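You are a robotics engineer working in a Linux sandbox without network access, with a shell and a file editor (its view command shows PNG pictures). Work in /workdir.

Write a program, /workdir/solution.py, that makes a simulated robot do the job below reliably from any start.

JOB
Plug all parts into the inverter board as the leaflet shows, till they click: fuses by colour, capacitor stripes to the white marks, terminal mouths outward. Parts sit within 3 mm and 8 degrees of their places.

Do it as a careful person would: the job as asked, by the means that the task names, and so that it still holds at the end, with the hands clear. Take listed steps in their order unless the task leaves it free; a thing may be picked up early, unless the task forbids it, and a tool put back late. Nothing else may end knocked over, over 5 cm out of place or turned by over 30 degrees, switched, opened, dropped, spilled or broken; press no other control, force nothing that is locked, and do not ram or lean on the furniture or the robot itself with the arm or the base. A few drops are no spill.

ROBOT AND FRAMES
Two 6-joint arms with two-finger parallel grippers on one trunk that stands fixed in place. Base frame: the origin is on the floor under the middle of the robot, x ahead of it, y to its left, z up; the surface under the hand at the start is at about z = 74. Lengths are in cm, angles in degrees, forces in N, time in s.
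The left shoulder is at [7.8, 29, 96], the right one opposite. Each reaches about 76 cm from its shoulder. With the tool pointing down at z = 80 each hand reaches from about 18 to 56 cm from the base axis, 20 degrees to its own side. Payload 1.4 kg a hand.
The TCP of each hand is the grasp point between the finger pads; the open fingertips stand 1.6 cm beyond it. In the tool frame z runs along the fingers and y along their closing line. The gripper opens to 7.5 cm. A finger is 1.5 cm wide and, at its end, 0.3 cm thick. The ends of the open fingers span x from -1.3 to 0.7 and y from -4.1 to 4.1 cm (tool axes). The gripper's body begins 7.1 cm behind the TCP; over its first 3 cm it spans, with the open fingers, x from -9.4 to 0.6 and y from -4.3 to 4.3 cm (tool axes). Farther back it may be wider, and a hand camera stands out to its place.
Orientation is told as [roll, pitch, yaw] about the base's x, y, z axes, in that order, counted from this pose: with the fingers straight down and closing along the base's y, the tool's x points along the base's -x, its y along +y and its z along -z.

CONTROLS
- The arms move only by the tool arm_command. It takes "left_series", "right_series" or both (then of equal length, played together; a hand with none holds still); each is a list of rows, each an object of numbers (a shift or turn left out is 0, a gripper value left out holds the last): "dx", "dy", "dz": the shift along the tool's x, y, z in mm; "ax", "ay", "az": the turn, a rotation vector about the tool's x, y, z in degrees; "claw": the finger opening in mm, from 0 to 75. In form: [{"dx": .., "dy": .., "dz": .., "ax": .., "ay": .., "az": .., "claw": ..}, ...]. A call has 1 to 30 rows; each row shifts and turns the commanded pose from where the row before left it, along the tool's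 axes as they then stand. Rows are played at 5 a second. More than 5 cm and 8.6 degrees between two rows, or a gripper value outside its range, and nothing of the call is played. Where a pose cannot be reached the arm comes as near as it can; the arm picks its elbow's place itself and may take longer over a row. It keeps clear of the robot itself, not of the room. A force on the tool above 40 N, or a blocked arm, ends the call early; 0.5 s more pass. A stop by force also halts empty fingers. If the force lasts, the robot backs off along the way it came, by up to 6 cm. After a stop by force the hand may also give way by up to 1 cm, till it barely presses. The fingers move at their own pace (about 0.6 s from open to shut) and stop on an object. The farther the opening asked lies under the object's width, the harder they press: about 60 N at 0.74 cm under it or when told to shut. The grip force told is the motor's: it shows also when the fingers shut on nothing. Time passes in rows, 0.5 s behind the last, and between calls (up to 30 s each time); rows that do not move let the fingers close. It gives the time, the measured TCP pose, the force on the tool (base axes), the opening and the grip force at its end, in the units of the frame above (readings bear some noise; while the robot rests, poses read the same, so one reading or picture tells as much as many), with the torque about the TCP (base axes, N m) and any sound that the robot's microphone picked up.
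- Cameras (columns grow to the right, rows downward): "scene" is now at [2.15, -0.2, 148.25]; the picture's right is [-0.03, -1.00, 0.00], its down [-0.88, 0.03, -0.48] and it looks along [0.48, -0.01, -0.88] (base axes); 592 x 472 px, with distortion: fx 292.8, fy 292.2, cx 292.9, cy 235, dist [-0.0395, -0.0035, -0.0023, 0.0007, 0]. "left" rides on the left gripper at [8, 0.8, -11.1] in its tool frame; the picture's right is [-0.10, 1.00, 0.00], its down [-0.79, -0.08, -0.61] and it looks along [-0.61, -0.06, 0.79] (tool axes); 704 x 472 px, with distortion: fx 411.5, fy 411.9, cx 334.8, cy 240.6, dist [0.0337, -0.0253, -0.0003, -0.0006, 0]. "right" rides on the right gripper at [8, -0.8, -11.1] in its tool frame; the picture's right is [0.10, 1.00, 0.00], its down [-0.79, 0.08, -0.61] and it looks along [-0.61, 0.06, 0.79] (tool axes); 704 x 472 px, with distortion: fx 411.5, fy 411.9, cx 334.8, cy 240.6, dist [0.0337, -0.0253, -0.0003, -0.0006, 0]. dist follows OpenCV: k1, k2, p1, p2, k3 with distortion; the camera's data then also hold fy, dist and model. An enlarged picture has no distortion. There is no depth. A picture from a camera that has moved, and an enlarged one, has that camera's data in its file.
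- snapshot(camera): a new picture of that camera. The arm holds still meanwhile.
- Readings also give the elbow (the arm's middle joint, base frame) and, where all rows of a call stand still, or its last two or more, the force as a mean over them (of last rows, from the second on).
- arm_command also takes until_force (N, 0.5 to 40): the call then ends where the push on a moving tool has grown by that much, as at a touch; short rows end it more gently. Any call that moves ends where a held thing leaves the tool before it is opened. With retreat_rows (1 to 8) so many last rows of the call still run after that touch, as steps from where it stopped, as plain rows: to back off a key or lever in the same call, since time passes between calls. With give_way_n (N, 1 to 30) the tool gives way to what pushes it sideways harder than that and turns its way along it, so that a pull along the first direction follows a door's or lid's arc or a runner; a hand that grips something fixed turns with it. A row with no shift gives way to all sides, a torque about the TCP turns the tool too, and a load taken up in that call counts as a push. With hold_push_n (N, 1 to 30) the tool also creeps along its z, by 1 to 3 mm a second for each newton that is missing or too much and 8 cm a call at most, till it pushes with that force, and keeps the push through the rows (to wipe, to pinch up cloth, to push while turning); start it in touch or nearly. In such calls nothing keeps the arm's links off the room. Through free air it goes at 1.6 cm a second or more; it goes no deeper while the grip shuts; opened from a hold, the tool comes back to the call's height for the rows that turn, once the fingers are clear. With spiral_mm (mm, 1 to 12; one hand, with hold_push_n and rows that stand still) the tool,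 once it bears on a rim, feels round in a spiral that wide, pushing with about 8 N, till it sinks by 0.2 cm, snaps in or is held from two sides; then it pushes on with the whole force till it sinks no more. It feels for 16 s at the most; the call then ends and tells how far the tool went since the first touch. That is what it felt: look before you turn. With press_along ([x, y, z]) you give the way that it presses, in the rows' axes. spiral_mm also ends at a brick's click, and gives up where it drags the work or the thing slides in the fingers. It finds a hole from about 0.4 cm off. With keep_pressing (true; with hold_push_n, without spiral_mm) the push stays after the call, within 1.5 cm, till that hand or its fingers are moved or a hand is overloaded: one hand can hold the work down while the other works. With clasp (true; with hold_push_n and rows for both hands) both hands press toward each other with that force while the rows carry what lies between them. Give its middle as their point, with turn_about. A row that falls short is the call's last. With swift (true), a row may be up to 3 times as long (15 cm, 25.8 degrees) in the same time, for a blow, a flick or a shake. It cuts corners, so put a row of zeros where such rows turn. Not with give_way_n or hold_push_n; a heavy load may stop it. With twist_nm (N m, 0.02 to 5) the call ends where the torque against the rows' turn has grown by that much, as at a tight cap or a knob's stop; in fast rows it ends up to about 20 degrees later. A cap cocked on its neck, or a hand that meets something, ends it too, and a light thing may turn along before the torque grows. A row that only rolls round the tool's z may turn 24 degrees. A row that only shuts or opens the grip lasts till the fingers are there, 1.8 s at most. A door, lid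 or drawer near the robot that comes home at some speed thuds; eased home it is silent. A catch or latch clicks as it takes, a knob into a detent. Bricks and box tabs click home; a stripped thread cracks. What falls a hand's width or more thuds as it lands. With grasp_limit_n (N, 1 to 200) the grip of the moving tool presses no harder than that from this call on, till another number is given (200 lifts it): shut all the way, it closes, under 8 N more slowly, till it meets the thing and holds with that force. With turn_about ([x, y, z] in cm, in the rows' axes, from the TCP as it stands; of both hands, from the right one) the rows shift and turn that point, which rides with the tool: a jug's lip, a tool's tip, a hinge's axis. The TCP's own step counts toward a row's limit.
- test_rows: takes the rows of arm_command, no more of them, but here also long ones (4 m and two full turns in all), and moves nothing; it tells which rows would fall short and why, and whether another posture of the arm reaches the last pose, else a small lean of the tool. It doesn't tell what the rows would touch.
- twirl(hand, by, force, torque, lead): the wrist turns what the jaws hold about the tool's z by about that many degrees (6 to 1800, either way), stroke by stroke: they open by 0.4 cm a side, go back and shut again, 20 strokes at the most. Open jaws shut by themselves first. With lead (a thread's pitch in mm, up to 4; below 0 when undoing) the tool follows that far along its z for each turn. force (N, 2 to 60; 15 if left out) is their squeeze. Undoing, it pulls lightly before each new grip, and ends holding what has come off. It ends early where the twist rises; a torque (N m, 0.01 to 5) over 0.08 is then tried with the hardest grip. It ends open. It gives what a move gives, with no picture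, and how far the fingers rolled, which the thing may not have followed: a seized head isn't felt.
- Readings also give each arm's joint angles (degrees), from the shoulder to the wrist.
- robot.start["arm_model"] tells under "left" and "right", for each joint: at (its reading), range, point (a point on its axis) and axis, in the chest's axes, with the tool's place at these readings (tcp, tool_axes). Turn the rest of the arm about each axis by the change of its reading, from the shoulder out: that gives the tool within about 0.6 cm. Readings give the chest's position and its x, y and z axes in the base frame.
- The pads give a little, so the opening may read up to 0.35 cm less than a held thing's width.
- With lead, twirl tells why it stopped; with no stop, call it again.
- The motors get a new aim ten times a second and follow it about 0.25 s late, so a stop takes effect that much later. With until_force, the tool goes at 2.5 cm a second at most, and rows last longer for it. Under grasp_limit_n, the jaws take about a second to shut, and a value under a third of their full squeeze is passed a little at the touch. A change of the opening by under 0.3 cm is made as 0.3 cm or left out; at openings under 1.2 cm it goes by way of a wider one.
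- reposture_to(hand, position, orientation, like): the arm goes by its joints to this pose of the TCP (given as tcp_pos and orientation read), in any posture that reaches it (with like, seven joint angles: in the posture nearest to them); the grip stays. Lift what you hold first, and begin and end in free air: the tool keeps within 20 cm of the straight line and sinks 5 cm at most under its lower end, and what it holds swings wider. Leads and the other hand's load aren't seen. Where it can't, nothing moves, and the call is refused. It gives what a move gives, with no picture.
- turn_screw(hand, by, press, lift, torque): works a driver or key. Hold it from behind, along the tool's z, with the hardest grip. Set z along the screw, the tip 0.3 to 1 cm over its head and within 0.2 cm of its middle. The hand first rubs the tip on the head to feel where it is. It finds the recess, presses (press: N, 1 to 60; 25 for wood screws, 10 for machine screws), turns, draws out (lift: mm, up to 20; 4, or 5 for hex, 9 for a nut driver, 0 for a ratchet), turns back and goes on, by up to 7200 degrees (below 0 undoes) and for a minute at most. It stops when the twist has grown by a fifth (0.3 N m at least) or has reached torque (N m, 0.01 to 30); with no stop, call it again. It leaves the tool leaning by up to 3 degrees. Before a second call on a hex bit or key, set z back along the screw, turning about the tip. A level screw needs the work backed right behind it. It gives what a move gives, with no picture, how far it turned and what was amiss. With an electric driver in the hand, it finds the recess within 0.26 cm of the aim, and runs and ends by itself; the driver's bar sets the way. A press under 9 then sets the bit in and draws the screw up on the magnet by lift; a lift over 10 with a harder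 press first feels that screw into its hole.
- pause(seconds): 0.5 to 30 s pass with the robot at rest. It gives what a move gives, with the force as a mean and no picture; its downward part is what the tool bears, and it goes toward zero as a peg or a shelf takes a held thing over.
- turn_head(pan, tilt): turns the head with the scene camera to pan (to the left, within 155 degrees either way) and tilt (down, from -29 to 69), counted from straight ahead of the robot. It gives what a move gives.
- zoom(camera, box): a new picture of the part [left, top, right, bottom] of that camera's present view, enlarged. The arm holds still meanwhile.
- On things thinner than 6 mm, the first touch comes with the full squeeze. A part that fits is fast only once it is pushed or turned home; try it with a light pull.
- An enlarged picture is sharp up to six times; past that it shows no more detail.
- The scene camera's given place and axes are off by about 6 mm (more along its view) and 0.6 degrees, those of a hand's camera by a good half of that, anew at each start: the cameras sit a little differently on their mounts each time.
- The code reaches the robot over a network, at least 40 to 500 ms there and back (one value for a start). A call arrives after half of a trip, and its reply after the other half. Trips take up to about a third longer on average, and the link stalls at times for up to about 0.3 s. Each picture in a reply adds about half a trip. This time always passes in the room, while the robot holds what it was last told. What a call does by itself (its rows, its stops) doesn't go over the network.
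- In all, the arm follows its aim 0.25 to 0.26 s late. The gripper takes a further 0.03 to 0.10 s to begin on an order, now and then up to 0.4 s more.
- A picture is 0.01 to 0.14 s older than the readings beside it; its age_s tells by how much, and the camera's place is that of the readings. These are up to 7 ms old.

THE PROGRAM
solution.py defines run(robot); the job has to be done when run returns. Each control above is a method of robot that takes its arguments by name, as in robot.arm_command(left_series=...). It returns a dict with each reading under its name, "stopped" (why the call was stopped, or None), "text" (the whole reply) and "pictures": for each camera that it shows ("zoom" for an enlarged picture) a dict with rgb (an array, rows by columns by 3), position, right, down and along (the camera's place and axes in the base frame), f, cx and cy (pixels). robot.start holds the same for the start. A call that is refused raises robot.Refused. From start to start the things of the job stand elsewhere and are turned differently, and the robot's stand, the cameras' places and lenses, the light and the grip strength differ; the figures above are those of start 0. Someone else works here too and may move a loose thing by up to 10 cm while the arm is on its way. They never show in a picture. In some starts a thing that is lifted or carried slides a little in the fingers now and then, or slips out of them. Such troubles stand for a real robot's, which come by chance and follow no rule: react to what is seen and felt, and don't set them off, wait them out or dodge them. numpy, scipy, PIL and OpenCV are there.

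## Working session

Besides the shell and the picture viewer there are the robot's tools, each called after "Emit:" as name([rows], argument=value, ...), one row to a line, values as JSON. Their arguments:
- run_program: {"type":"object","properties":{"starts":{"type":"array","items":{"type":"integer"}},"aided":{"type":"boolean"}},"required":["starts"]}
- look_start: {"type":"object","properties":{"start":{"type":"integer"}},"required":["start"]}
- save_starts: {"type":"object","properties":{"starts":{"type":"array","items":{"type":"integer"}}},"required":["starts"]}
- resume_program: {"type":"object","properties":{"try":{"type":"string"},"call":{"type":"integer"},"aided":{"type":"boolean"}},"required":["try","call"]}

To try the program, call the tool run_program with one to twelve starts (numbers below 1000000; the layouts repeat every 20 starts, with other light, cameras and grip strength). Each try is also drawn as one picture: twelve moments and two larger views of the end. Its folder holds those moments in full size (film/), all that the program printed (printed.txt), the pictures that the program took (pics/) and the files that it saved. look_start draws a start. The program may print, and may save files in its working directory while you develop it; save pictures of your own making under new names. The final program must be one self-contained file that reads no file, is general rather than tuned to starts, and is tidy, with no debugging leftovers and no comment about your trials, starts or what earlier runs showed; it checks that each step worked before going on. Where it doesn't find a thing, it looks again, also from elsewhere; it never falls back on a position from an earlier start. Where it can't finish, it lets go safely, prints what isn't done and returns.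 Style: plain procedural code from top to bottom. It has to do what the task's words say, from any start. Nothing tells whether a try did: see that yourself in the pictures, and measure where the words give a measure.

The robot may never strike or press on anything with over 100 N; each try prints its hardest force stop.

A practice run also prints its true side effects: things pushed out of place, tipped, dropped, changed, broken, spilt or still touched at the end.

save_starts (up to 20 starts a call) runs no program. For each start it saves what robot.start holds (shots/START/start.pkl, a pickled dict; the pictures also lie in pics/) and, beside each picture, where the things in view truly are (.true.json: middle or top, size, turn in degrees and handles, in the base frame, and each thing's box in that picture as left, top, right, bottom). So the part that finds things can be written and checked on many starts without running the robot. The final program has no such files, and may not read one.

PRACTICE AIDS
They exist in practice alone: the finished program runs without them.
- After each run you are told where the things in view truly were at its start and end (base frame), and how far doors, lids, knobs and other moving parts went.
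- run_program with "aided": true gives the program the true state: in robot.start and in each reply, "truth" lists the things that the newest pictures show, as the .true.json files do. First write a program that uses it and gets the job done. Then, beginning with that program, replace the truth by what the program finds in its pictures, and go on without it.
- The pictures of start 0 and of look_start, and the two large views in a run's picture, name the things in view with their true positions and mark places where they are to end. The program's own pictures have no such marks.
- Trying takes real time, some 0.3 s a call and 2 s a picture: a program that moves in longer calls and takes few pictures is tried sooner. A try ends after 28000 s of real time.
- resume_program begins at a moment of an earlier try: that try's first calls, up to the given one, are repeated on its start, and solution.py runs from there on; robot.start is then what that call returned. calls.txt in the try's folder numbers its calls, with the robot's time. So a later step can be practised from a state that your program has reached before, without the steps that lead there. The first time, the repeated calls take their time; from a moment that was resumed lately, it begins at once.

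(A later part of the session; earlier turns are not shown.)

```bash
cd /workdir && cat src/s3_vision.py src/s4_arms.py
```

```text
# ---------------------------------------------------------------- fitting shapes to pictures
# A picture carries its camera's pose in the world ('pose') and the solids that hide things in it ('hiders').

def moved(solids, T, grow=0.):
    back = inv(T)
    return [faces @ back - [0, 0, 0, grow] for faces in solids]


def hidden(points, eye, solids):
    """Which points lie behind one of the convex solids, seen from the eye."""
    if not solids or not len(points):
        return np.zeros(len(points), bool)
    faces = np.vstack(solids).astype(np.float32)
    firsts = np.cumsum([0] + [len(s) for s in solids[:-1]])
    a = faces[:, :3] @ points.T.astype(np.float32) + (faces[:, 3:] + np.float32(0.012))
    b = (faces[:, :3] @ eye + faces[:, 3] + 0.012).astype(np.float32)[:, None]
    t = a / (a - b + np.float32(1e-9))
    enter = np.maximum.reduceat(np.where(a > 0, np.where(b > 0, 2, t), 0), firsts)
    leave = np.minimum.reduceat(np.where(b > 0, t, 1), firsts)
    return (enter < leave).any(0)


def lens(pic, C):
    """Pixels of points given in the camera's frame."""
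    depth = np.maximum(C[..., 2], 0.1)
    x, y = C[..., 0] / depth, C[..., 1] / depth
    if 'dist' in pic:
        k1, k2, p1, p2, k3 = pic['dist']
        r = np.minimum(x * x + y * y, 2)
        scale = 1 + r * (k1 + r * (k2 + r * k3))
        x, y = x * scale + 2 * p1 * x * y + p2 * (r + 2 * x * x), y * scale + p1 * (r + 2 * y * y) + 2 * p2 * x * y
    return np.stack([pic['f'] * x + pic['cx'], pic.get('fy', pic['f']) * y + pic['cy']], -1)


def pixel(pic, points):
    return lens(pic, carry(inv(pic['pose']), points))


def sight(pic, uv):
    """The direction in the world in which a pixel looks."""
    d = np.array([0., 0, 1])
    for _ in range(5):
        d[:2] += (uv - lens(pic, d)) / pic['f']
    return pic['pose'][:3, :3] @ unit(d)


def ground(pic, uv, z):
    """The point at height z that a pixel shows."""
    d = sight(pic, uv)
    return pic['pose'][:3, 3] + d * (z - pic['pose'][2, 3]) / min(d[2], -0.05)


def in_frame(pic, points, rim=3):
    uv = pixel(pic, points)
    return ((uv > rim) & (uv < np.array(pic['rgb'].shape[1::-1]) - 1 - rim)).all(-1)


def unhidden(rows, model, pic, T):
    rows = rows[in_frame(pic, carry(T, rows[:, :3]))]
    eye = carry(inv(T), pic['pose'][:3, 3])
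    rows = rows[~hidden(rows[:, :3], eye, model.solids)]
    return rows[~hidden(carry(T, rows[:, :3]), pic['pose'][:3, 3], pic['hiders'])]


def seen_edges(model, pic, T):
    """The outlines and creases of a model at pose T that the picture should show."""
    rows = model.edges
    view = unit(carry(inv(T), pic['pose'][:3, 3]) - rows[:, :3])
    a, b = (view * rows[:, 6:9]).sum(1), (view * rows[:, 9:12]).sum(1)
    crease = ((rows[:, 6:9] * rows[:, 9:12]).sum(1) < 0.6) & (a > 0.06) & (b > 0.06)
    return unhidden(rows[((a > 0) != (b > 0)) | crease], model, pic, T)


def seen_skin(model, pic, T):
    """Skin rows that the picture should show, with how squarely they face it in the last column."""
    rows = model.skin.copy()
    rows[:, 7] = (unit(carry(inv(T), pic['pose'][:3, 3]) - rows[:, :3]) * rows[:, 3:6]).sum(1)
    return unhidden(rows[rows[:, 7] > 0.15], model, pic, T)


def edge_pixels(pic, T, rows):
    """Camera-frame places, pixels, normals in the picture and weights of edge rows."""
    T = inv(pic['pose']) @ T
    C = carry(T, rows[:, :3])
    uv = lens(pic, C)
    along = lens(pic, C + 0.01 * rows[:, 3:6] @ T[:3, :3].T) - uv
    length = norm(along) + 1e-9
    weight = np.minimum(1, length * C[:, 2] / pic['f'] / 0.007) * rows[:, 12]
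    return C, uv, along[:, ::-1] * [-1, 1] / length[:, None], weight


def log_colours(pic):
    if 'log' not in pic:
        pic['log'] = np.log(cv2.GaussianBlur(pic['rgb'].astype(np.float32), (0, 0), 0.7) + 25)
    return pic['log']


def nearest_edges(pic, uv, normals, reach):
    """How far along each normal the picture has an edge, and how clear that edge is."""
    d = np.arange(-np.ceil(2 * reach) - 2, np.ceil(2 * reach) + 2.1, 0.5)
    places = (uv[:, None] + d[:, None] * normals[:, None]).astype(np.float32)
    aside = (normals[:, None, ::-1] * [1.2, -1.2]).astype(np.float32)
    profile = np.exp(sum(cv2.remap(log_colours(pic), places + s * aside, None, cv2.INTER_LINEAR,
                                   borderMode=cv2.BORDER_REPLICATE) for s in (-1, 0, 1)) / 3)
    slope, d = norm(profile[:, 3:] - profile[:, :-3]) / 1.5, (d[3:] + d[:-3]) / 2
    clear = slope / (slope + 0.025 * (profile[:, 3:] + profile[:, :-3]).mean(2))
    clear[:, 1:-1] *= (slope[:, 1:-1] >= slope[:, :-2]) & (slope[:, 1:-1] > slope[:, 2:])
    k = (clear * np.exp(-0.5 * (d / reach) ** 2))[:, 1:-1].argmax(1) + 1
    i = np.arange(len(k))
    a, b, c = slope[i, k - 1], slope[i, k], slope[i, k + 1]
    return d[k] + 0.25 * np.clip((a - c) / (a - 2 * b + c - 1e-6), -1, 1), clear[i, k] ** 2


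def fit(model, pics, T, sigma, prior=None, frame=np.eye(4), reaches=(4, 3, 2, 1.5, 1.2, 1.2)):
    """Moves a model from pose T onto the edges in the pictures.

    sigma: how far it may stray from the prior pose, as a nudge of the given frame of the model.
    Returns the pose, the information matrix of that nudge and the share of edges that match.
    """
    prior = T if prior is None else prior
    stiffness = np.diag(1 / np.square(sigma))
    for n, reach in enumerate(reaches):
        if n % 2 == 0:
            views = [(pic, rows) for pic in pics for rows in [seen_edges(model, pic, T)] if len(rows) > 9]
        if not views:
            return T, np.zeros((6, 6)), 0.
        table = []
        for pic, rows in views:
            C, uv, normals, weight = edge_pixels(pic, T, rows)
            F = inv(pic['pose']) @ T @ frame
            g = pic['f'] / C[:, 2:] * np.c_[normals, -(normals * C[:, :2]).sum(1) / C[:, 2]]
            table.append(np.column_stack([g @ F[:3, :3], np.radians(np.cross(C - F[:3, 3], g)) @ F[:3, :3],
                                          *nearest_edges(pic, uv, normals, reach), weight]))
        table = np.vstack(table)
        J, (miss, clear, weight) = table[:, :6], table[:, 6:].T
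        pull, step = stiffness @ offset(prior @ frame, T @ frame), np.zeros(6)
        for width in (1, 0.6, 0.45, 0.45):
            w = weight * clear / (1 + ((miss - J @ step) / (reach * width)) ** 2) ** 2 * 0.6 / reach ** 2
            information = J.T @ (J * w[:, None])
            step = np.linalg.solve(information + stiffness, J.T @ (w * miss) - pull)
        T = nudge(T @ frame, step) @ inv(frame)
    return T, information, (weight * clear * np.exp(-0.5 * ((miss - J @ step) / 0.9) ** 2)).sum() / weight.sum()


def edge_field(pic, blur):
    """The direction (as a doubled angle) and clearness of the edges at each pixel."""
    if ('field', blur) not in pic:
        gx, gy = (cv2.Sobel(log_colours(pic), -1, *order, scale=1 / 8) for order in ((1, 0), (0, 1)))
        xx, yy, xy = (gx * gx).sum(2), (gy * gy).sum(2), (gx * gy).sum(2)
        field = np.dstack([xx - yy, 2 * xy]) / (xx + yy + 0.005)[..., None]
        pic['field', blur] = cv2.GaussianBlur(field, (0, 0), blur).reshape(-1, 2) * np.float32(np.hypot(1, blur / 1.2))
    return pic['field', blur]


def shift_grid(radius, step):
    line = np.arange(-(radius // step), radius // step + 1) * step
    grid = np.stack(np.meshgrid(line, line), -1).reshape(-1, 2)
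    return grid[norm(grid) <= radius + 0.5].astype(int)


def shifted_pixels(pic, uv, shifts):
    height, width = pic['rgb'].shape[:2]
    u, v = np.rint(uv).astype(int).T[:, :, None]
    return np.clip(v + shifts[:, 1], 0, height - 1) * width + np.clip(u + shifts[:, 0], 0, width - 1)


def edge_scores(model, pic, T, shifts, blur):
    """How well the model's edges lie on the picture's, for each shift in pixels."""
    rows = seen_edges(model, pic, T)
    if len(rows) < 10:
        return np.zeros(len(shifts))
    _, uv, normals, weight = edge_pixels(pic, T, rows[::len(rows) // 300 + 1])
    field, i = edge_field(pic, blur), shifted_pixels(pic, uv, shifts)
    x, y = normals.T
    return ((weight * (x * x - y * y)) @ field[i, 0] + (weight * 2 * x * y) @ field[i, 1]) / weight.sum()


def swung(pic, T, shift):
    """Pose T, swung about the camera so that it appears shifted by so many pixels."""
    middle, eye = np.array(pic['rgb'].shape[1::-1]) / 2, pic['pose'][:3, 3]
    swing = rot(np.degrees(np.cross(sight(pic, middle), sight(pic, middle + shift))))
    return pose(eye - swing @ eye, swing) @ T


def search(model, pic, guesses, radius, sigma, keep=2):
    """Looks for a large model round several guessed poses and fits the best of them."""
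    shifts, found = shift_grid(radius, 4), []
    for T in guesses:
        scores = edge_scores(model, pic, T, shifts, 2.5)
        found.append((scores.max(), swung(pic, T, shifts[scores.argmax()])))
    fits = []
    for _, T in sorted(found, key=lambda f: -f[0])[:keep]:
        T = fit(model, [pic], T, sigma, reaches=(8, 8, 6, 5, 4, 3))[0]
        fits.append(fit(model, [pic], T, sigma, reaches=(3, 2, 2, 1.5, 1.2, 1.2)))
    return max(fits, key=lambda f: f[2])


# ---------------------------------------------------------------- readings and calibration
# Each arm has 24 corrections: joint offsets, joint give under load, a nudge of its base and one of its camera.

CORRECTION_MEAN = np.r_[np.zeros(6), 0, 0.05, 0.02, 0.27, 0.15, 0, np.zeros(12)]
CORRECTION_SIGMA = np.r_[0.7, 0.5, 0.5, 2.5, 1.8, 1.5, 0.01, 0.04, 0.04, 0.12, 0.2, 0.01,
                         1.2, 0.7, 0.7, 0.4, 0.5, 0.5, 0.3, 0.3, 0.3, 0.25, 0.25, 0.25]
BACKLASH = np.array([0.17, 0.07, 0.02, 0.05, 0.05, 0.06])


def call(name, **arguments):
    reply = getattr(S.robot, name)(**arguments)
    if 'left_tcp_pos' in reply:
        S.now = reply
    return reply


def read_tool(hand):
    R = Rotation.from_euler('xyz', S.now[hand + '_orientation'], degrees=True).as_matrix()
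    return pose(S.now[hand + '_tcp_pos'], R @ DOWN)


def gap(hand):
    return S.now[hand + '_finger_gap']


def joints(hand):
    """The joint readings, made finer with the reading of the tool's place."""
    q = np.delete(S.now[hand + '_joint angles'], 2)
    miss = carry(inv(forward(hand, q)), S.now[hand + '_tcp_pos'])
    return q + np.linalg.lstsq(joint_twists(hand, q, np.eye(4))[:3], miss, rcond=0.05)[0]


def loads(hand, q):
    """The torque (N m) that the arm's weight puts on each joint."""
    tool, places, axes = chain(hand, q)
    centres = np.vstack([(places[1:4] + places[2:5]) / 2, places[4], carry(tool, [-3.5, 0, -9])])
    weights = np.array([0.128, 0.098, 0.044, 0.039, 0.078]) * (np.arange(1, 6) >= np.arange(6)[:, None])
    arms = ((centres - places[:, None]) * weights[..., None]).sum(1)
    return arms[:, 0] * axes[:, 1] - arms[:, 1] * axes[:, 0]


def stand(hand):
    shoulder = pose([6, 30 * SIDE[hand], 96])
    return nudge(shoulder, S.correction[hand][12:18]) @ inv(shoulder)


def mount(hand):
    return nudge(S.mount[hand], S.correction[hand][18:])


def true_joints(hand, q):
    return q + S.correction[hand][:6] + S.correction[hand][6:12] * loads(hand, q)


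def settled_joints(hand):
    """The joint readings, less the play that the last motion has taken up."""
    q = joints(hand)
    return q - BACKLASH * S.way[hand]


def tool_at(hand, q):
    return stand(hand) @ forward(hand, true_joints(hand, q))


def tool(hand):
    """Where the tool truly is."""
    return tool_at(hand, settled_joints(hand))


def rough_joints(hand, T):
    """The readings at which the tool is about at T, or at each of a stack of poses."""
    c = S.correction[hand]
    return inverse(hand, inv(stand(hand)) @ T) - c[:6] - c[6:12] * [0, 10, 5.2, 0.4, 0, 0]


def solve(hand, T):
    """The readings at which the tool is truly at T."""
    q = rough_joints(hand, T)
    return q + inverse(hand, inv(stand(hand)) @ T) - true_joints(hand, q)


def weigh(information, shift, angle):
    """A whitening matrix for a fit, with a floor under its errors."""
    spread = np.linalg.inv(information + 1e-4 * np.eye(6)) + np.diag([shift ** 2] * 3 + [angle ** 2] * 3)
    return np.linalg.cholesky(np.linalg.inv(spread)).T


def calibrate(hand):
    """Fits the arm's corrections to all sightings of the board and of the hand's own fingers."""
    for _ in range(3):
        c = S.correction[hand]
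        A, b = [np.diag(1 / CORRECTION_SIGMA)], [(CORRECTION_MEAN - c) / CORRECTION_SIGMA]
        for q, seen, white in S.sightings[hand][-60:] + S.finger_sightings[hand]:
            frame = mount(hand) @ seen
            J = np.zeros((6, 24))
            J[:, 18:] = lever(seen)
            if q is None:
                miss = offset(frame, np.eye(4))
            else:
                miss = offset(tool_at(hand, q) @ frame, S.board)
                J[:, :6] = joint_twists(hand, true_joints(hand, q), frame)
                J[:, 6:12] = J[:, :6] * loads(hand, q)
                J[:, 12:18] = lever(inv(pose([6, 30 * SIDE[hand], 96])) @ S.board)
            trust = 1 if _ == 0 else 1 / np.sqrt(1 + norm(white @ miss) ** 2 / 25)
            A.append(trust * white @ J)
            b.append(trust * white @ miss)
        S.correction[hand] = c + np.linalg.lstsq(np.vstack(A), np.concatenate(b), rcond=None)[0]


def lever(T):
    """How a frame that lies at T in another is nudged by a nudge of that other (6 x 6)."""
    R = T[:3, :3]
    return np.block([[R.T, (np.radians(np.cross(np.eye(3), T[:3, 3])) @ R).T], [np.zeros((3, 3)), R.T]])


# ---------------------------------------------------------------- pictures

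def given_pose(pic):
    U, _, V = np.linalg.svd(np.c_[pic['right'], pic['down'], pic['along']])
    return pose(pic['position'], U @ V)


def hiders(skip=None):
    """The hands and the seated parts, as solids in the world."""
    solids = [s for hand in HANDS for s in moved(hand_solids(gap(hand)), tool(hand), 0.06)]
    for part in S.parts:
        if part.seated and part is not skip:
            solids += moved([planes(box(*part.kind.size[:2], (0, part.kind.size[2])))], part.pose, 0.08)
    return solids


def dress(pic, camera, skip):
    pic = dict(pic, camera=camera, hiders=hiders(skip))
    pic['pose'] = S.scene_fix @ given_pose(pic) if camera == 'scene' else tool(camera) @ mount(camera)
    return pic


def snapshot(camera, skip=None):
    pic = dress(call('snapshot', camera=camera)['pictures'][camera], camera, skip)
    S.lens[camera] = pic
    return pic


def zoom(camera, point, times, skip=None):
    """An enlarged picture round a point of the world."""
    whole = dict(S.lens[camera])
    if camera != 'scene':
        whole['pose'] = tool(camera) @ mount(camera)
    size = np.array(whole['rgb'].shape[1::-1])
    corner = np.clip(pixel(whole, point) - size / times / 2, 0, size - size / times)
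    reply = call('zoom', camera=camera, box=[int(v) for v in (*corner, *(corner + size / times))])
    return dress(reply['pictures']['zoom'], camera, skip)


# ---------------------------------------------------------------- moving
# S.aim holds the commanded joints. Friction keeps each joint behind its aim by S.lag, so fine moves aim that far ahead.

def rows_to(hand, aims):
    """Rows that take the commanded pose through the given joint angles."""
    rows, q, A = [], S.aim[hand], forward(hand, S.aim[hand])
    for aim in aims:
        for count in itertools.count(1):
            poses = [A] + [forward(hand, q + (aim - q) * (k + 1) / count) for k in range(count)]
            steps = np.array([offset(a, b) for a, b in zip(poses, poses[1:])])
            if norm(steps[:, :3]).max() < 4 and norm(steps[:, 3:]).max() < 8.4:
                break
        rows += [dict(zip(('dx', 'dy', 'dz', 'ax', 'ay', 'az'), (s * [10, 10, 10, 1, 1, 1]).tolist())) for s in steps]
        q, A = aim, poses[-1]
    return rows


def play(hand, aims, claw=None, rest=1, **options):
    """Plays a path of commanded joint angles. Returns the text of the replies."""
    aims = [np.clip(aim, LOW + 0.3, HIGH - 0.3) for aim in aims]
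    rows = rows_to(hand, aims) + [{'dx': 0.} for _ in range(rest)]
    if claw is not None:
        rows[0]['claw'] = float(np.clip(10 * claw, 0, 75))
    before, text = joints(hand), ''
    S.aim[hand] = aims[-1] if aims else S.aim[hand]
    for first in range(0, len(rows), 30):
        reply = call('arm_command', **{hand + '_series': rows[first:first + 30]}, **options)
        text += reply['text']
        if reply['stopped']:
            S.aim[hand], S.adrift[hand] = joints(hand), True
            raise Trouble('the %s arm was stopped: %s' % (hand, reply['stopped']))
    q = joints(hand)
    ahead = S.aim[hand] - q
    S.way[hand] = np.where(abs(q - before) > 0.15, np.sign(np.where(abs(ahead) > 0.2, ahead, q - before)), S.way[hand])
    return text


def anchor(hand):
    """Makes the commanded pose a known one again. The hand has to be in free air."""
    q = np.clip(joints(hand), LOW + 1, HIGH - 1)
    T = forward(hand, q)
    angles = Rotation.from_matrix(T[:3, :3] @ DOWN).as_euler('xyz', degrees=True)
    try:
        call('reposture_to', hand=hand, position=T[:3, 3].tolist(), orientation=angles.tolist(),
             like=np.insert(q, 2, 0).tolist())
        S.adrift[hand] = False
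    except S.robot.Refused:
        pass
    S.aim[hand] = q


def leading(hand, path):
    """Aims that make the joints follow a path of wanted angles in spite of their friction, and their ways of turning."""
    path = np.vstack([settled_joints(hand), path])
    way = np.sign(path[-1] - path[0]) * (abs(path[-1] - path[0]) > 0.12)
    lead = way * (np.where(way > 0, *S.lag[hand]) + BACKLASH)
    aims = path + np.where(way == 0, S.way[hand] * BACKLASH, lead)
    return list(aims), way


def glide(hand, goal, speed=2.5, learn=True, **options):
    """Moves the tool in a straight line to a true pose, at so many cm a second."""
    start, before = tool(hand), joints(hand)
    step = offset(start, goal)
    count = int(max(norm(step[:3]) * 5 / speed, norm(step[3:]) / speed, 1.5) + 0.5)
    aims, way = leading(hand, [solve(hand, between(start, goal, (k + 1) / count)) for k in range(count)])
    text = play(hand, aims, **{'rest': 2, **options})
    if learn:
        lag = (S.aim[hand] - joints(hand)) * way
        for side, known in zip((1, -1), S.lag[hand]):
            known += np.where((way == side) & (abs(joints(hand) - before) > 0.8), 0.5 * (np.clip(lag, 0, 2.2) - known), 0)
    return text


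def grip(hand, opening, **options):
    return play(hand, [], claw=opening, rest=3, **options)
```

```bash
cd /workdir && cat src/s5_room.py src/s6_setup.py dev/tail.py dev/e1.py build.py
```

```text
# ---------------------------------------------------------------- keeping clear of things
# An obstacle is a box: (pose of its middle, half sizes, name). A hand is a set of balls: rows of place and radius.

def block(T, *spans, name=''):
    corners = box(*spans)
    return T @ pose(corners.mean(0)), np.ptp(corners, axis=0) / 2, name


def part_blocks(part_kind, T, name=''):
    size = part_kind.size
    ends = part_kind.model.corners[part_kind.model.corners[:, 2] < -0.1]
    return [block(T, size[0], size[1], (0, size[2]), name=name),
            block(T, *zip(ends.min(0)[:2], ends.max(0)[:2]), (-part_kind.pin, 0), name=name)]


def finger_balls():
    """One finger, measured from the edge of the gap."""
    balls = []
    table = np.array([(z, *x, *y) for z, x, y in FINGER[::-1]])
    for z in (1.5, 1.0, 0.4, -0.3, -1.33, -2.4, -3.6, -5.2, -7.1):
        back, front, inner, outer = (np.interp(z, table[:, 0], column) for column in table[:, 1:].T)
        for x in np.linspace(back, front, 3 if z > 0 else 4 if z > -3 else 5):
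            balls += [(x, y, z, 0.035 * (1.5 - z)) for y in (inner, outer)]
    return np.array(balls)


FINGER_BALLS = finger_balls()
BODY_BALLS = np.array([(x, y, -8.7, 1.9) for x in (-8, -5.4, -2.8, -0.3) for y in (-4, -1.4, 1.4, 4)]
                      + [(-4.4, 0, -12.5, 3.8), (-4.4, 0, -16.6, 4.4), (1.5, 0, -12.6, 1.6), (4.5, 0, -12.6, 1.6),
                         (8.5, 0, -11.8, 3.1)])


def hand_balls(opening):
    finger = FINGER_BALLS + [0, opening / 2, 0, 0]
    return np.vstack([finger, finger * [1, -1, 1, 1], BODY_BALLS])


def placed(T, balls):
    return np.c_[carry(T, balls[:, :3]), balls[:, 3]]


def arm_balls(hand, q):
    """The links above the hand."""
    _, places, axes = chain(hand, true_joints(hand, q))
    centres = [places[2] + (places[3] - places[2]) * share for share in (0, 0.25, 0.5, 0.75, 1)]
    return placed(stand(hand), np.c_[centres + [places[4] + 4 * axes[4], places[4] - 4 * axes[4]],
                                     [6, 4.5, 4.5, 4.5, 4.6, 3.7, 3.7]])


def part_balls(part_kind):
    """Points all over a part, in its own frame."""
    (w, t, h), pin = part_kind.size, part_kind.pin
    points = itertools.product(np.linspace(-w / 2, w / 2, 3), (-t / 2, 0, t / 2), (0, h / 2, h))
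    tips = part_kind.model.corners[part_kind.model.corners[:, 2] < 0.01 - pin]
    points = np.vstack([list(points), box(*zip(tips.min(0)[:2], tips.max(0)[:2]), (-pin,))])
    return np.c_[points, np.zeros(len(points))]


def clearance(balls, blocks):
    """The least distance between the balls and the boxes; below 0 they overlap."""
    if not blocks:
        return 99.
    frames, halves = np.array([b[0] for b in blocks]), np.array([b[1] for b in blocks])
    beyond = abs((balls[:, :3] - frames[:, None, :3, 3]) @ frames[:, :3, :3]) - halves[:, None]
    x, y, z = np.moveaxis(beyond, -1, 0)
    outside = np.sqrt(np.maximum(x, 0) ** 2 + np.maximum(y, 0) ** 2 + np.maximum(z, 0) ** 2)
    return (outside + np.minimum(np.maximum(np.maximum(x, y), z), 0) - balls[:, 3]).min()


def near(blocks, point, distance):
    return [b for b in blocks if clearance(np.r_[point, 0][None], [b]) < distance]


def apart(a, b):
    """The least distance between two sets of balls."""
    return (np.sqrt(((a[:, None, :3] - b[:, :3]) ** 2).sum(-1)) - a[:, 3:] - b[:, 3]).min()


def obstacles(skip=None):
    blocks = list(S.fixtures)
    for part in S.parts:
        if part is not skip and part.pose is not None and part.hand is None:
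            blocks += part_blocks(part.kind, part.pose, part.name)
    return blocks


def held_by(hand):
    return next((part for part in S.parts if part.hand == hand), None)


def carried_balls(hand, opening):
    """The hand and what it holds, in the tool frame."""
    part = held_by(hand)
    return np.vstack([hand_balls(opening)] + ([placed(part.hold, part_balls(part.kind))] if part else []))


def path_room(hand, path, balls, blocks, other):
    """How much room is to spare along a path of joint angles. Less is asked for close to its two ends."""
    samples = [path[0]]
    for a, b in zip(path, path[1:]):
        count = int((abs(b - a) * [1, 1, 0.8, 0.5, 0.4, 0.3]).max() / 2.5) + 1
        samples += [a + (b - a) * (k + 1) / count for k in range(count)]
    ends, least = [tool_at(hand, path[0]), tool_at(hand, path[-1])], 99.
    for q in samples[1:-1]:
        T = tool_at(hand, q)
        away = min(norm(T[:3, 3] - end[:3, 3]) + 0.1 * norm(offset(end, T)[3:]) for end in ends)
        all_balls = np.vstack([placed(T, balls), arm_balls(hand, q)])
        room = min(clearance(all_balls, blocks), apart(all_balls[::2], other) - 0.5)
        least = min(least, room - min(0.3 + 0.3 * away, 2.2))
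        if least < -1:
            break
    return least


def route(hand, goal, opening):
    """A path of joint angles to the goal that keeps clear of everything: straight, or by one or two waypoints."""
    start, rest = joints(hand), OTHER[hand]
    balls, blocks = carried_balls(hand, opening), obstacles()
    other = np.vstack([placed(tool(rest), carried_balls(rest, gap(rest))), arm_balls(rest, joints(rest))])
    rng = np.random.default_rng(0)

    def raised(q, height):
        return rough_joints(hand, pose([0, 0, height]) @ tool_at(hand, q))

    paths = [[]]
    for height in (2, 4, 7, 11):
        paths += [[raised((start + goal) / 2, height)], [raised(start, height)], [raised(goal, height)],
                  [raised(start, height), raised(goal, height)]]
    for spread in np.linspace(0.2, 1.5, 150):
        shift = rng.normal(size=6) * [15, 15, 20, 30, 25, 40] * spread + np.array([0, -12, 5, 0, 0, 0]) * spread
        paths.append([start + (goal - start) * share + shift for share in ((0.5,), (0.1, 0.9))[rng.integers(2)]])
    best = (-99, None)
    for vias in paths:
        if all(slack(q) > 1.5 for q in vias):
            room = path_room(hand, [start] + vias + [goal], balls, blocks, other)
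            best = max(best, (room, vias), key=lambda b: b[0])
            if room > 0:
                break
    if best[0] < -0.9:
        raise Trouble('no clear way for the %s arm' % hand)
    return best[1] + [goal]


def travel(hand, goal, claw=None, rest=2):
    """Takes the arm through free air to a true pose or to given joint angles."""
    if S.adrift[hand]:
        anchor(hand)
    goal = solve(hand, goal) if np.ndim(goal) == 2 else np.array(goal, float)
    path = route(hand, goal, max(gap(hand), claw or 0))
    last = goal - ([joints(hand)] + path)[-2]
    way = np.clip(last / 1.5, -1, 1)
    path[-1] = goal + way * np.where(way > 0, *S.lag[hand])
    slow = path[-1] - last * min(0.5, 2.5 / max(abs(last).max(), 0.1))
    play(hand, path[:-1] + [slow, path[-1]], claw, rest)


PARKED = np.array([-61., 5, 95, 80, 90, 0])


def park(hand, claw=None):
    if abs(joints(hand) - PARKED).max() > 5:
        travel(hand, PARKED, claw, rest=0)


# ---------------------------------------------------------------- getting to know the bench

def begin(robot):
    S.robot, S.now = robot, robot.start
    S.correction = {hand: CORRECTION_MEAN.copy() for hand in HANDS}
    S.mount = {hand: inv(read_tool(hand)) @ given_pose(robot.start['pictures'][hand]) for hand in HANDS}
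    S.aim = {hand: joints(hand) for hand in HANDS}
    S.way = {hand: np.zeros(6) for hand in HANDS}
    S.lag = {hand: np.array([[0.4, 1.05, 0.8, 0.6, 0.7, 0.55], [0.4, 1.3, 1.1, 0.65, 0.7, 0.55]]) for hand in HANDS}
    S.adrift = {hand: True for hand in HANDS}
    S.sightings = {hand: [] for hand in HANDS}
    S.finger_sightings = {hand: [] for hand in HANDS}
    S.lens = {hand: dict(robot.start['pictures'][hand]) for hand in HANDS}
    S.scene_fix, S.parts = np.eye(4), []
    S.fixtures = [block(np.eye(4), (0, 200), 400, (0, TABLE_Z + 7), name='bench')]


def find_board():
    """Finds the board in the scene picture, lays the world frame on it and corrects the scene camera."""
    whole = snapshot('scene')
    r, g, b = np.moveaxis(whole['rgb'].astype(np.float32), -1, 0)
    green = cv2.morphologyEx(((g > 1.35 * r) & (g > 1.1 * b)).astype(np.uint8), cv2.MORPH_CLOSE, np.ones((5, 5)))
    _, _, stats, middles = cv2.connectedComponentsWithStats(green)
    for k in np.argsort(-stats[1:, 4])[:3] + 1:
        middle = ground(whole, middles[k], BOARD_Z)
        pic = zoom('scene', middle, 3.6)
        guesses = [pose(middle, rot([0, 0, yaw])) for yaw in range(-180, 180, 3)]
        T, _, quality = search(BOARD, pic, guesses, 40, [2, 2, 2, 1, 1, 4], keep=3)
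        if quality > 0.45:
            S.board = pose([T[0, 3], T[1, 3], BOARD_Z], rot([0, 0, np.degrees(np.arctan2(T[1, 0], T[0, 0]))]))
            S.scene_fix = S.board @ inv(T) @ S.scene_fix
            snapshot('scene')
            return
    raise Trouble('the board is not in sight')


def sight_board(pic, wide=False):
    """Fits the board in a hand's picture and lets the arm's calibration learn from it. Returns its pose or None."""
    hand = pic['camera']
    if wide:
        guesses = [pic['pose'] @ turn(z=a) @ inv(pic['pose']) @ S.board for a in (-6, -3, 0, 3, 6)]
        T, information, quality = search(BOARD, pic, guesses, 80, [2, 2, 2, 4, 4, 4])
    else:
        T, information, quality = fit(BOARD, [pic], S.board, [0.5] * 3 + [1] * 3, reaches=(7, 5, 4, 3, 2, 1.5, 1.2, 1.2))
    if quality < 0.42:
        return None
    S.sightings[hand].append((settled_joints(hand), inv(pic['pose']) @ T, weigh(information, 0.05, 0.08)))
    return T


def sight_fingers(pic):
    hand, T = pic['camera'], tool(pic['camera'])
    model, pic = finger_model(gap(hand)), dict(pic, hiders=[])
    T, information, quality = search(model, pic, [T], 28, [0.4] * 3 + [0.3] * 3)
    if quality > 0.3:
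        S.finger_sightings[hand].append((None, inv(pic['pose']) @ T, weigh(information, 0.04, 0.25)))


def board_views(hand):
    """Postures, as unlike each other as may be, from which the hand's camera sees the board."""
    rng, views = np.random.default_rng(1), []
    blocks, balls = obstacles(), hand_balls(7.5)
    for _ in range(4000):
        R = rot([*rng.uniform(-38, 38, 2), 0]) @ rot([0, 0, rng.uniform(-180, 180)]) @ DOWN
        aim = carry(mount(hand), np.array([0, -0.2, 1]) * rng.uniform(19, 27))
        T = pose(carry(S.board, [rng.uniform(-6, 6), rng.uniform(-4, 2), 0]) - R @ aim, R)
        q = rough_joints(hand, T)
        if slack(q) > 6 and T[2, 3] > 84 and clearance(placed(T, balls), blocks) > 3.5:
            views.append(q)
    views = np.array(views)
    scale = np.array([2, 1.5, 1, 1, 1.3, 0.5])
    chosen = [views[norm((views - [30, 30, 85, 60, 90, 0]) * scale).argmin()]]
    while len(chosen) < 7:
        chosen.append(views[norm((views[:, None] - chosen) * scale).min(1).argmax()])
    return chosen[:1] + sorted(chosen[1:], key=lambda q: q[5])


def calibrate_arm(hand):
    for n, q in enumerate(board_views(hand)):
        travel(hand, q, claw=(7.5, 2, 4.5)[n % 3], rest=3)
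        pic = snapshot(hand)
        if n < 3:
            sight_fingers(pic)
        sight_board(pic, wide=True)
        calibrate(hand)
    if len(S.sightings[hand]) < 4:
        raise Trouble('the %s camera does not find the board' % hand)


# ======== dev only
import pickle, time, builtins, traceback
np.set_printoptions(precision=2,suppress=True,linewidth=200)
LOG=[]; _call=call
def say(*a):
    with open('out.txt','a') as f: builtins.print('[%d %.0fs]'%(len(LOG),S.now['clock']),*[('%.2f'%x if isinstance(x,(float,np.floating)) else x) for x in a],file=f)
def call(name,**k):
    r=_call(name,**k); LOG.append((name,k))
    if r.get('truth'): S.truth=r['truth']
    s=[l for l in r['text'].split('\n') if not l.startswith(('left_','right_','clock','chest','head pan')) and l.strip()]
    if s and name not in('snapshot','zoom'): say('  text:',' | '.join(s)[:300])
    return r
_dress=dress
def dress(pic,camera,skip):
    p=_dress(pic,camera,skip)
    pickle.dump(({k:v for k,v in p.items() if k!='rgb'},{h:(tool(h),gap(h)) for h in HANDS},[(q.name,q.pose,q.hand,q.hold,q.seated) for q in S.parts],getattr(S,'board',None),getattr(S,'truth',None)),open('p%03d.pkl'%len(LOG),'wb'))
    return p
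def overlay(pic,items,k=1,gamma=0.8):
    im=cv2.resize((255*(pic['rgb'][:,:,::-1]/255.)**gamma).astype(np.uint8),None,fx=k,fy=k,interpolation=cv2.INTER_CUBIC)
    for model,T in items:
        E=seen_edges(model,pic,T)
        for u,v in (pixel(pic,carry(T,E[:,:3]))+.5)*k-.5: cv2.circle(im,(int(u*16),int(v*16)),12,(0,0,255),-1,cv2.LINE_AA,4)
    return im
def show(tag,pic,items): cv2.imwrite('o%03d_%s.jpg'%(len(LOG),tag.replace(' ','_')),overlay(pic,items))
TN={'smoothing capacitor':'capacitor','changeover relay':'relay','blade fuse':'yellow fuse','driver module':'driver','terminal plug':'terminal','heat sink':'heat sink','drive transformer':'transformer','ring choke':'choke'}
def truth_pose(q):
    k=KINDS[TN[q['name']]]; R=rot([0,0,q['yaw']])
    if q['tilt']>40: R=R@(rot([0,-q['tilt'],0]) if k.flat==0 else rot([q['tilt'],0,0]))
    return pose(q['centre'],R)@pose([0,0,-(k.size[2]-k.pin)/2])
def setup(robot):
    begin(robot); S.truth=robot.start.get('truth')
    for h in HANDS: park(h)
    call('turn_head',pan=0,tilt=58); find_board(); truth=S.truth=call('snapshot',camera='scene').get('truth')
    S.fixtures.append(block(S.board,60,(21,40),(-2,28),name='leaflet'))
    for h in HANDS:
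        calibrate_arm(h); park(h); say(h,len(S.sightings[h]),len(S.finger_sightings[h]),S.correction[h])
    S.fixtures[0]=block(np.eye(4),(0,200),400,(0,TABLE_Z+2.5),name='bench')
    for q in truth or []:
        if q['name'] in TN: S.parts.append(SimpleNamespace(name=TN[q['name']],kind=KINDS[TN[q['name']]],pose=truth_pose(q),hand=None,hold=None,seated=False))
def top_grasp(k,axis,flip,tip):
    x=np.array([0,flip,0.]) if axis==0 else np.array([flip,0,0.]); z=np.array([0,0,-1.])
    return pose([0,0,tip+1.5],np.c_[x,np.cross(z,x),z])@pose([.3,0,0])
def state(h): return 'F',np.array(S.now[h+'_ft_force']),'gap',gap(h),'gf',S.now[h+'_grasp_force']
def run(robot):
    setup(robot)
    for h,name,slot,axis,tip in (('left','capacitor',(-5.2,5.2,0),1,1.7),('left','yellow fuse',(-1.4,-4.8,1.3),1,.5),('right','relay',(2,0,1),1,1.2),('right','terminal',(11.8,.2,.9),1,.45)):
      try:
        ps=[p for p in S.parts if p.name==name and p.pose[2,2]>.9]
        if not ps: continue
        p=ps[0]; k=p.kind; target=S.board@pose(slot)
        if name=='yellow fuse': k=p.kind=KINDS['orange fuse']
        G=max([top_grasp(k,a,f,tip) for a in(0,1) for f in(1,-1)],key=lambda G:min(slack(solve(h,p.pose@G)),slack(solve(h,target@G)),12)+3*abs(G[axis,1]))
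        w=abs(G[:3,1])@k.size
        travel(h,pose([0,0,k.size[2]-tip+1.5])@p.pose@G,claw=w+1.4,rest=3)
        pic=zoom(h,carry(p.pose,[0,0,k.size[2]/2]),2.4); T,_,q=search(k.model,pic,[p.pose],70,[1,1,.3,1,1,6]); say(name,'seen',q,offset(p.pose,T)); show('pick',pic,[(k.model,T)]); p.pose=T
        glide(h,pose([0,0,k.size[2]-tip+.3])@T@G); say('pre',offset(T@G,tool(h)))
        glide(h,T@G); say('at',offset(T@G,tool(h)),*state(h))
        grip(h,0); say('grip',offset(T@G,tool(h)),*state(h)); p.hold=inv(tool(h))@T; p.hand=h
        for dz in (.6,1.2,3): glide(h,pose([0,0,dz])@T@G,learn=False); say('lift',dz,offset(T@G,tool(h)),*state(h))
        travel(h,pose([0,0,3.5])@target@inv(p.hold),rest=3)
        def look():
            pic=snapshot(h); B=sight_board(pic); calibrate(h)
            z=zoom(h,carry(tool(h)@p.hold,[0,0,k.size[2]/2]),2.8); T,info,q=fit(k.model,[z],tool(h)@p.hold,[.3,.05,.3,1.5,5,1.5 if k.flat else 5],frame=inv(p.hold),reaches=(9,7,5,4,3,2,1.5,1.5))
            say('look q',q,'dhold',offset(p.hold,inv(tool(h))@T),'board',None if B is None else offset(target,B@pose(slot))); p.hold=inv(tool(h))@T
            show('hold',z,[(k.model,T),(BOARD,S.board)])
        look()
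        def where(): return offset(target,tool(h)@p.hold)
        for off in ((0,0),(0,0),(.1,0),(0,.1),(-.2,0),(0,-.2),(.3,0),(0,.3),(0,0)):
            A=target@pose([*off,0])@inv(p.hold)
            glide(h,pose([0,0,k.pin+2.6])@A,speed=4)
            glide(h,pose([0,0,k.pin+.3])@A); a=where()
            glide(h,pose([0,0,k.pin-.6])@A,learn=False); say('off',off,'above',a,'down',where(),*state(h))
            if off==(0,0): look()
        for d in (.5,1,1.5,2,3,4,5,6):
            t=play(h,[leading(h,[solve(h,pose([0,0,k.pin-.6-d])@A)])[0][-1]],rest=2); say('push',d,where(),*state(h))
            if 'click' in t: break
        look()
        glide(h,tool(h),learn=False); grip(h,w+1.); p.hand=None; p.pose=target; glide(h,pose([0,0,4])@tool(h),learn=False)
        z=zoom(h,target[:3,3],2.4); T,_,q=fit(k.model,[z],target,[.3,.3,.3,3,3,3]); say('seat',q,offset(target,T)); show('seat',z,[(k.model,T)]); p.seated=True
      except Trouble as e:
        say('TROUBLE',e); grip(h,w+1); p.hand=None; glide(h,pose([0,0,5])@tool(h))
      travel(h,pose([0,0,6])@tool(h)); park(h)
import sys,glob
src=''.join(open(f).read() for f in sorted(glob.glob('/workdir/src/s*.py')))
for f in sys.argv[1:]: src+=open(f).read()
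open('/workdir/solution.py','w').write(src); compile(src,'solution.py','exec')
```

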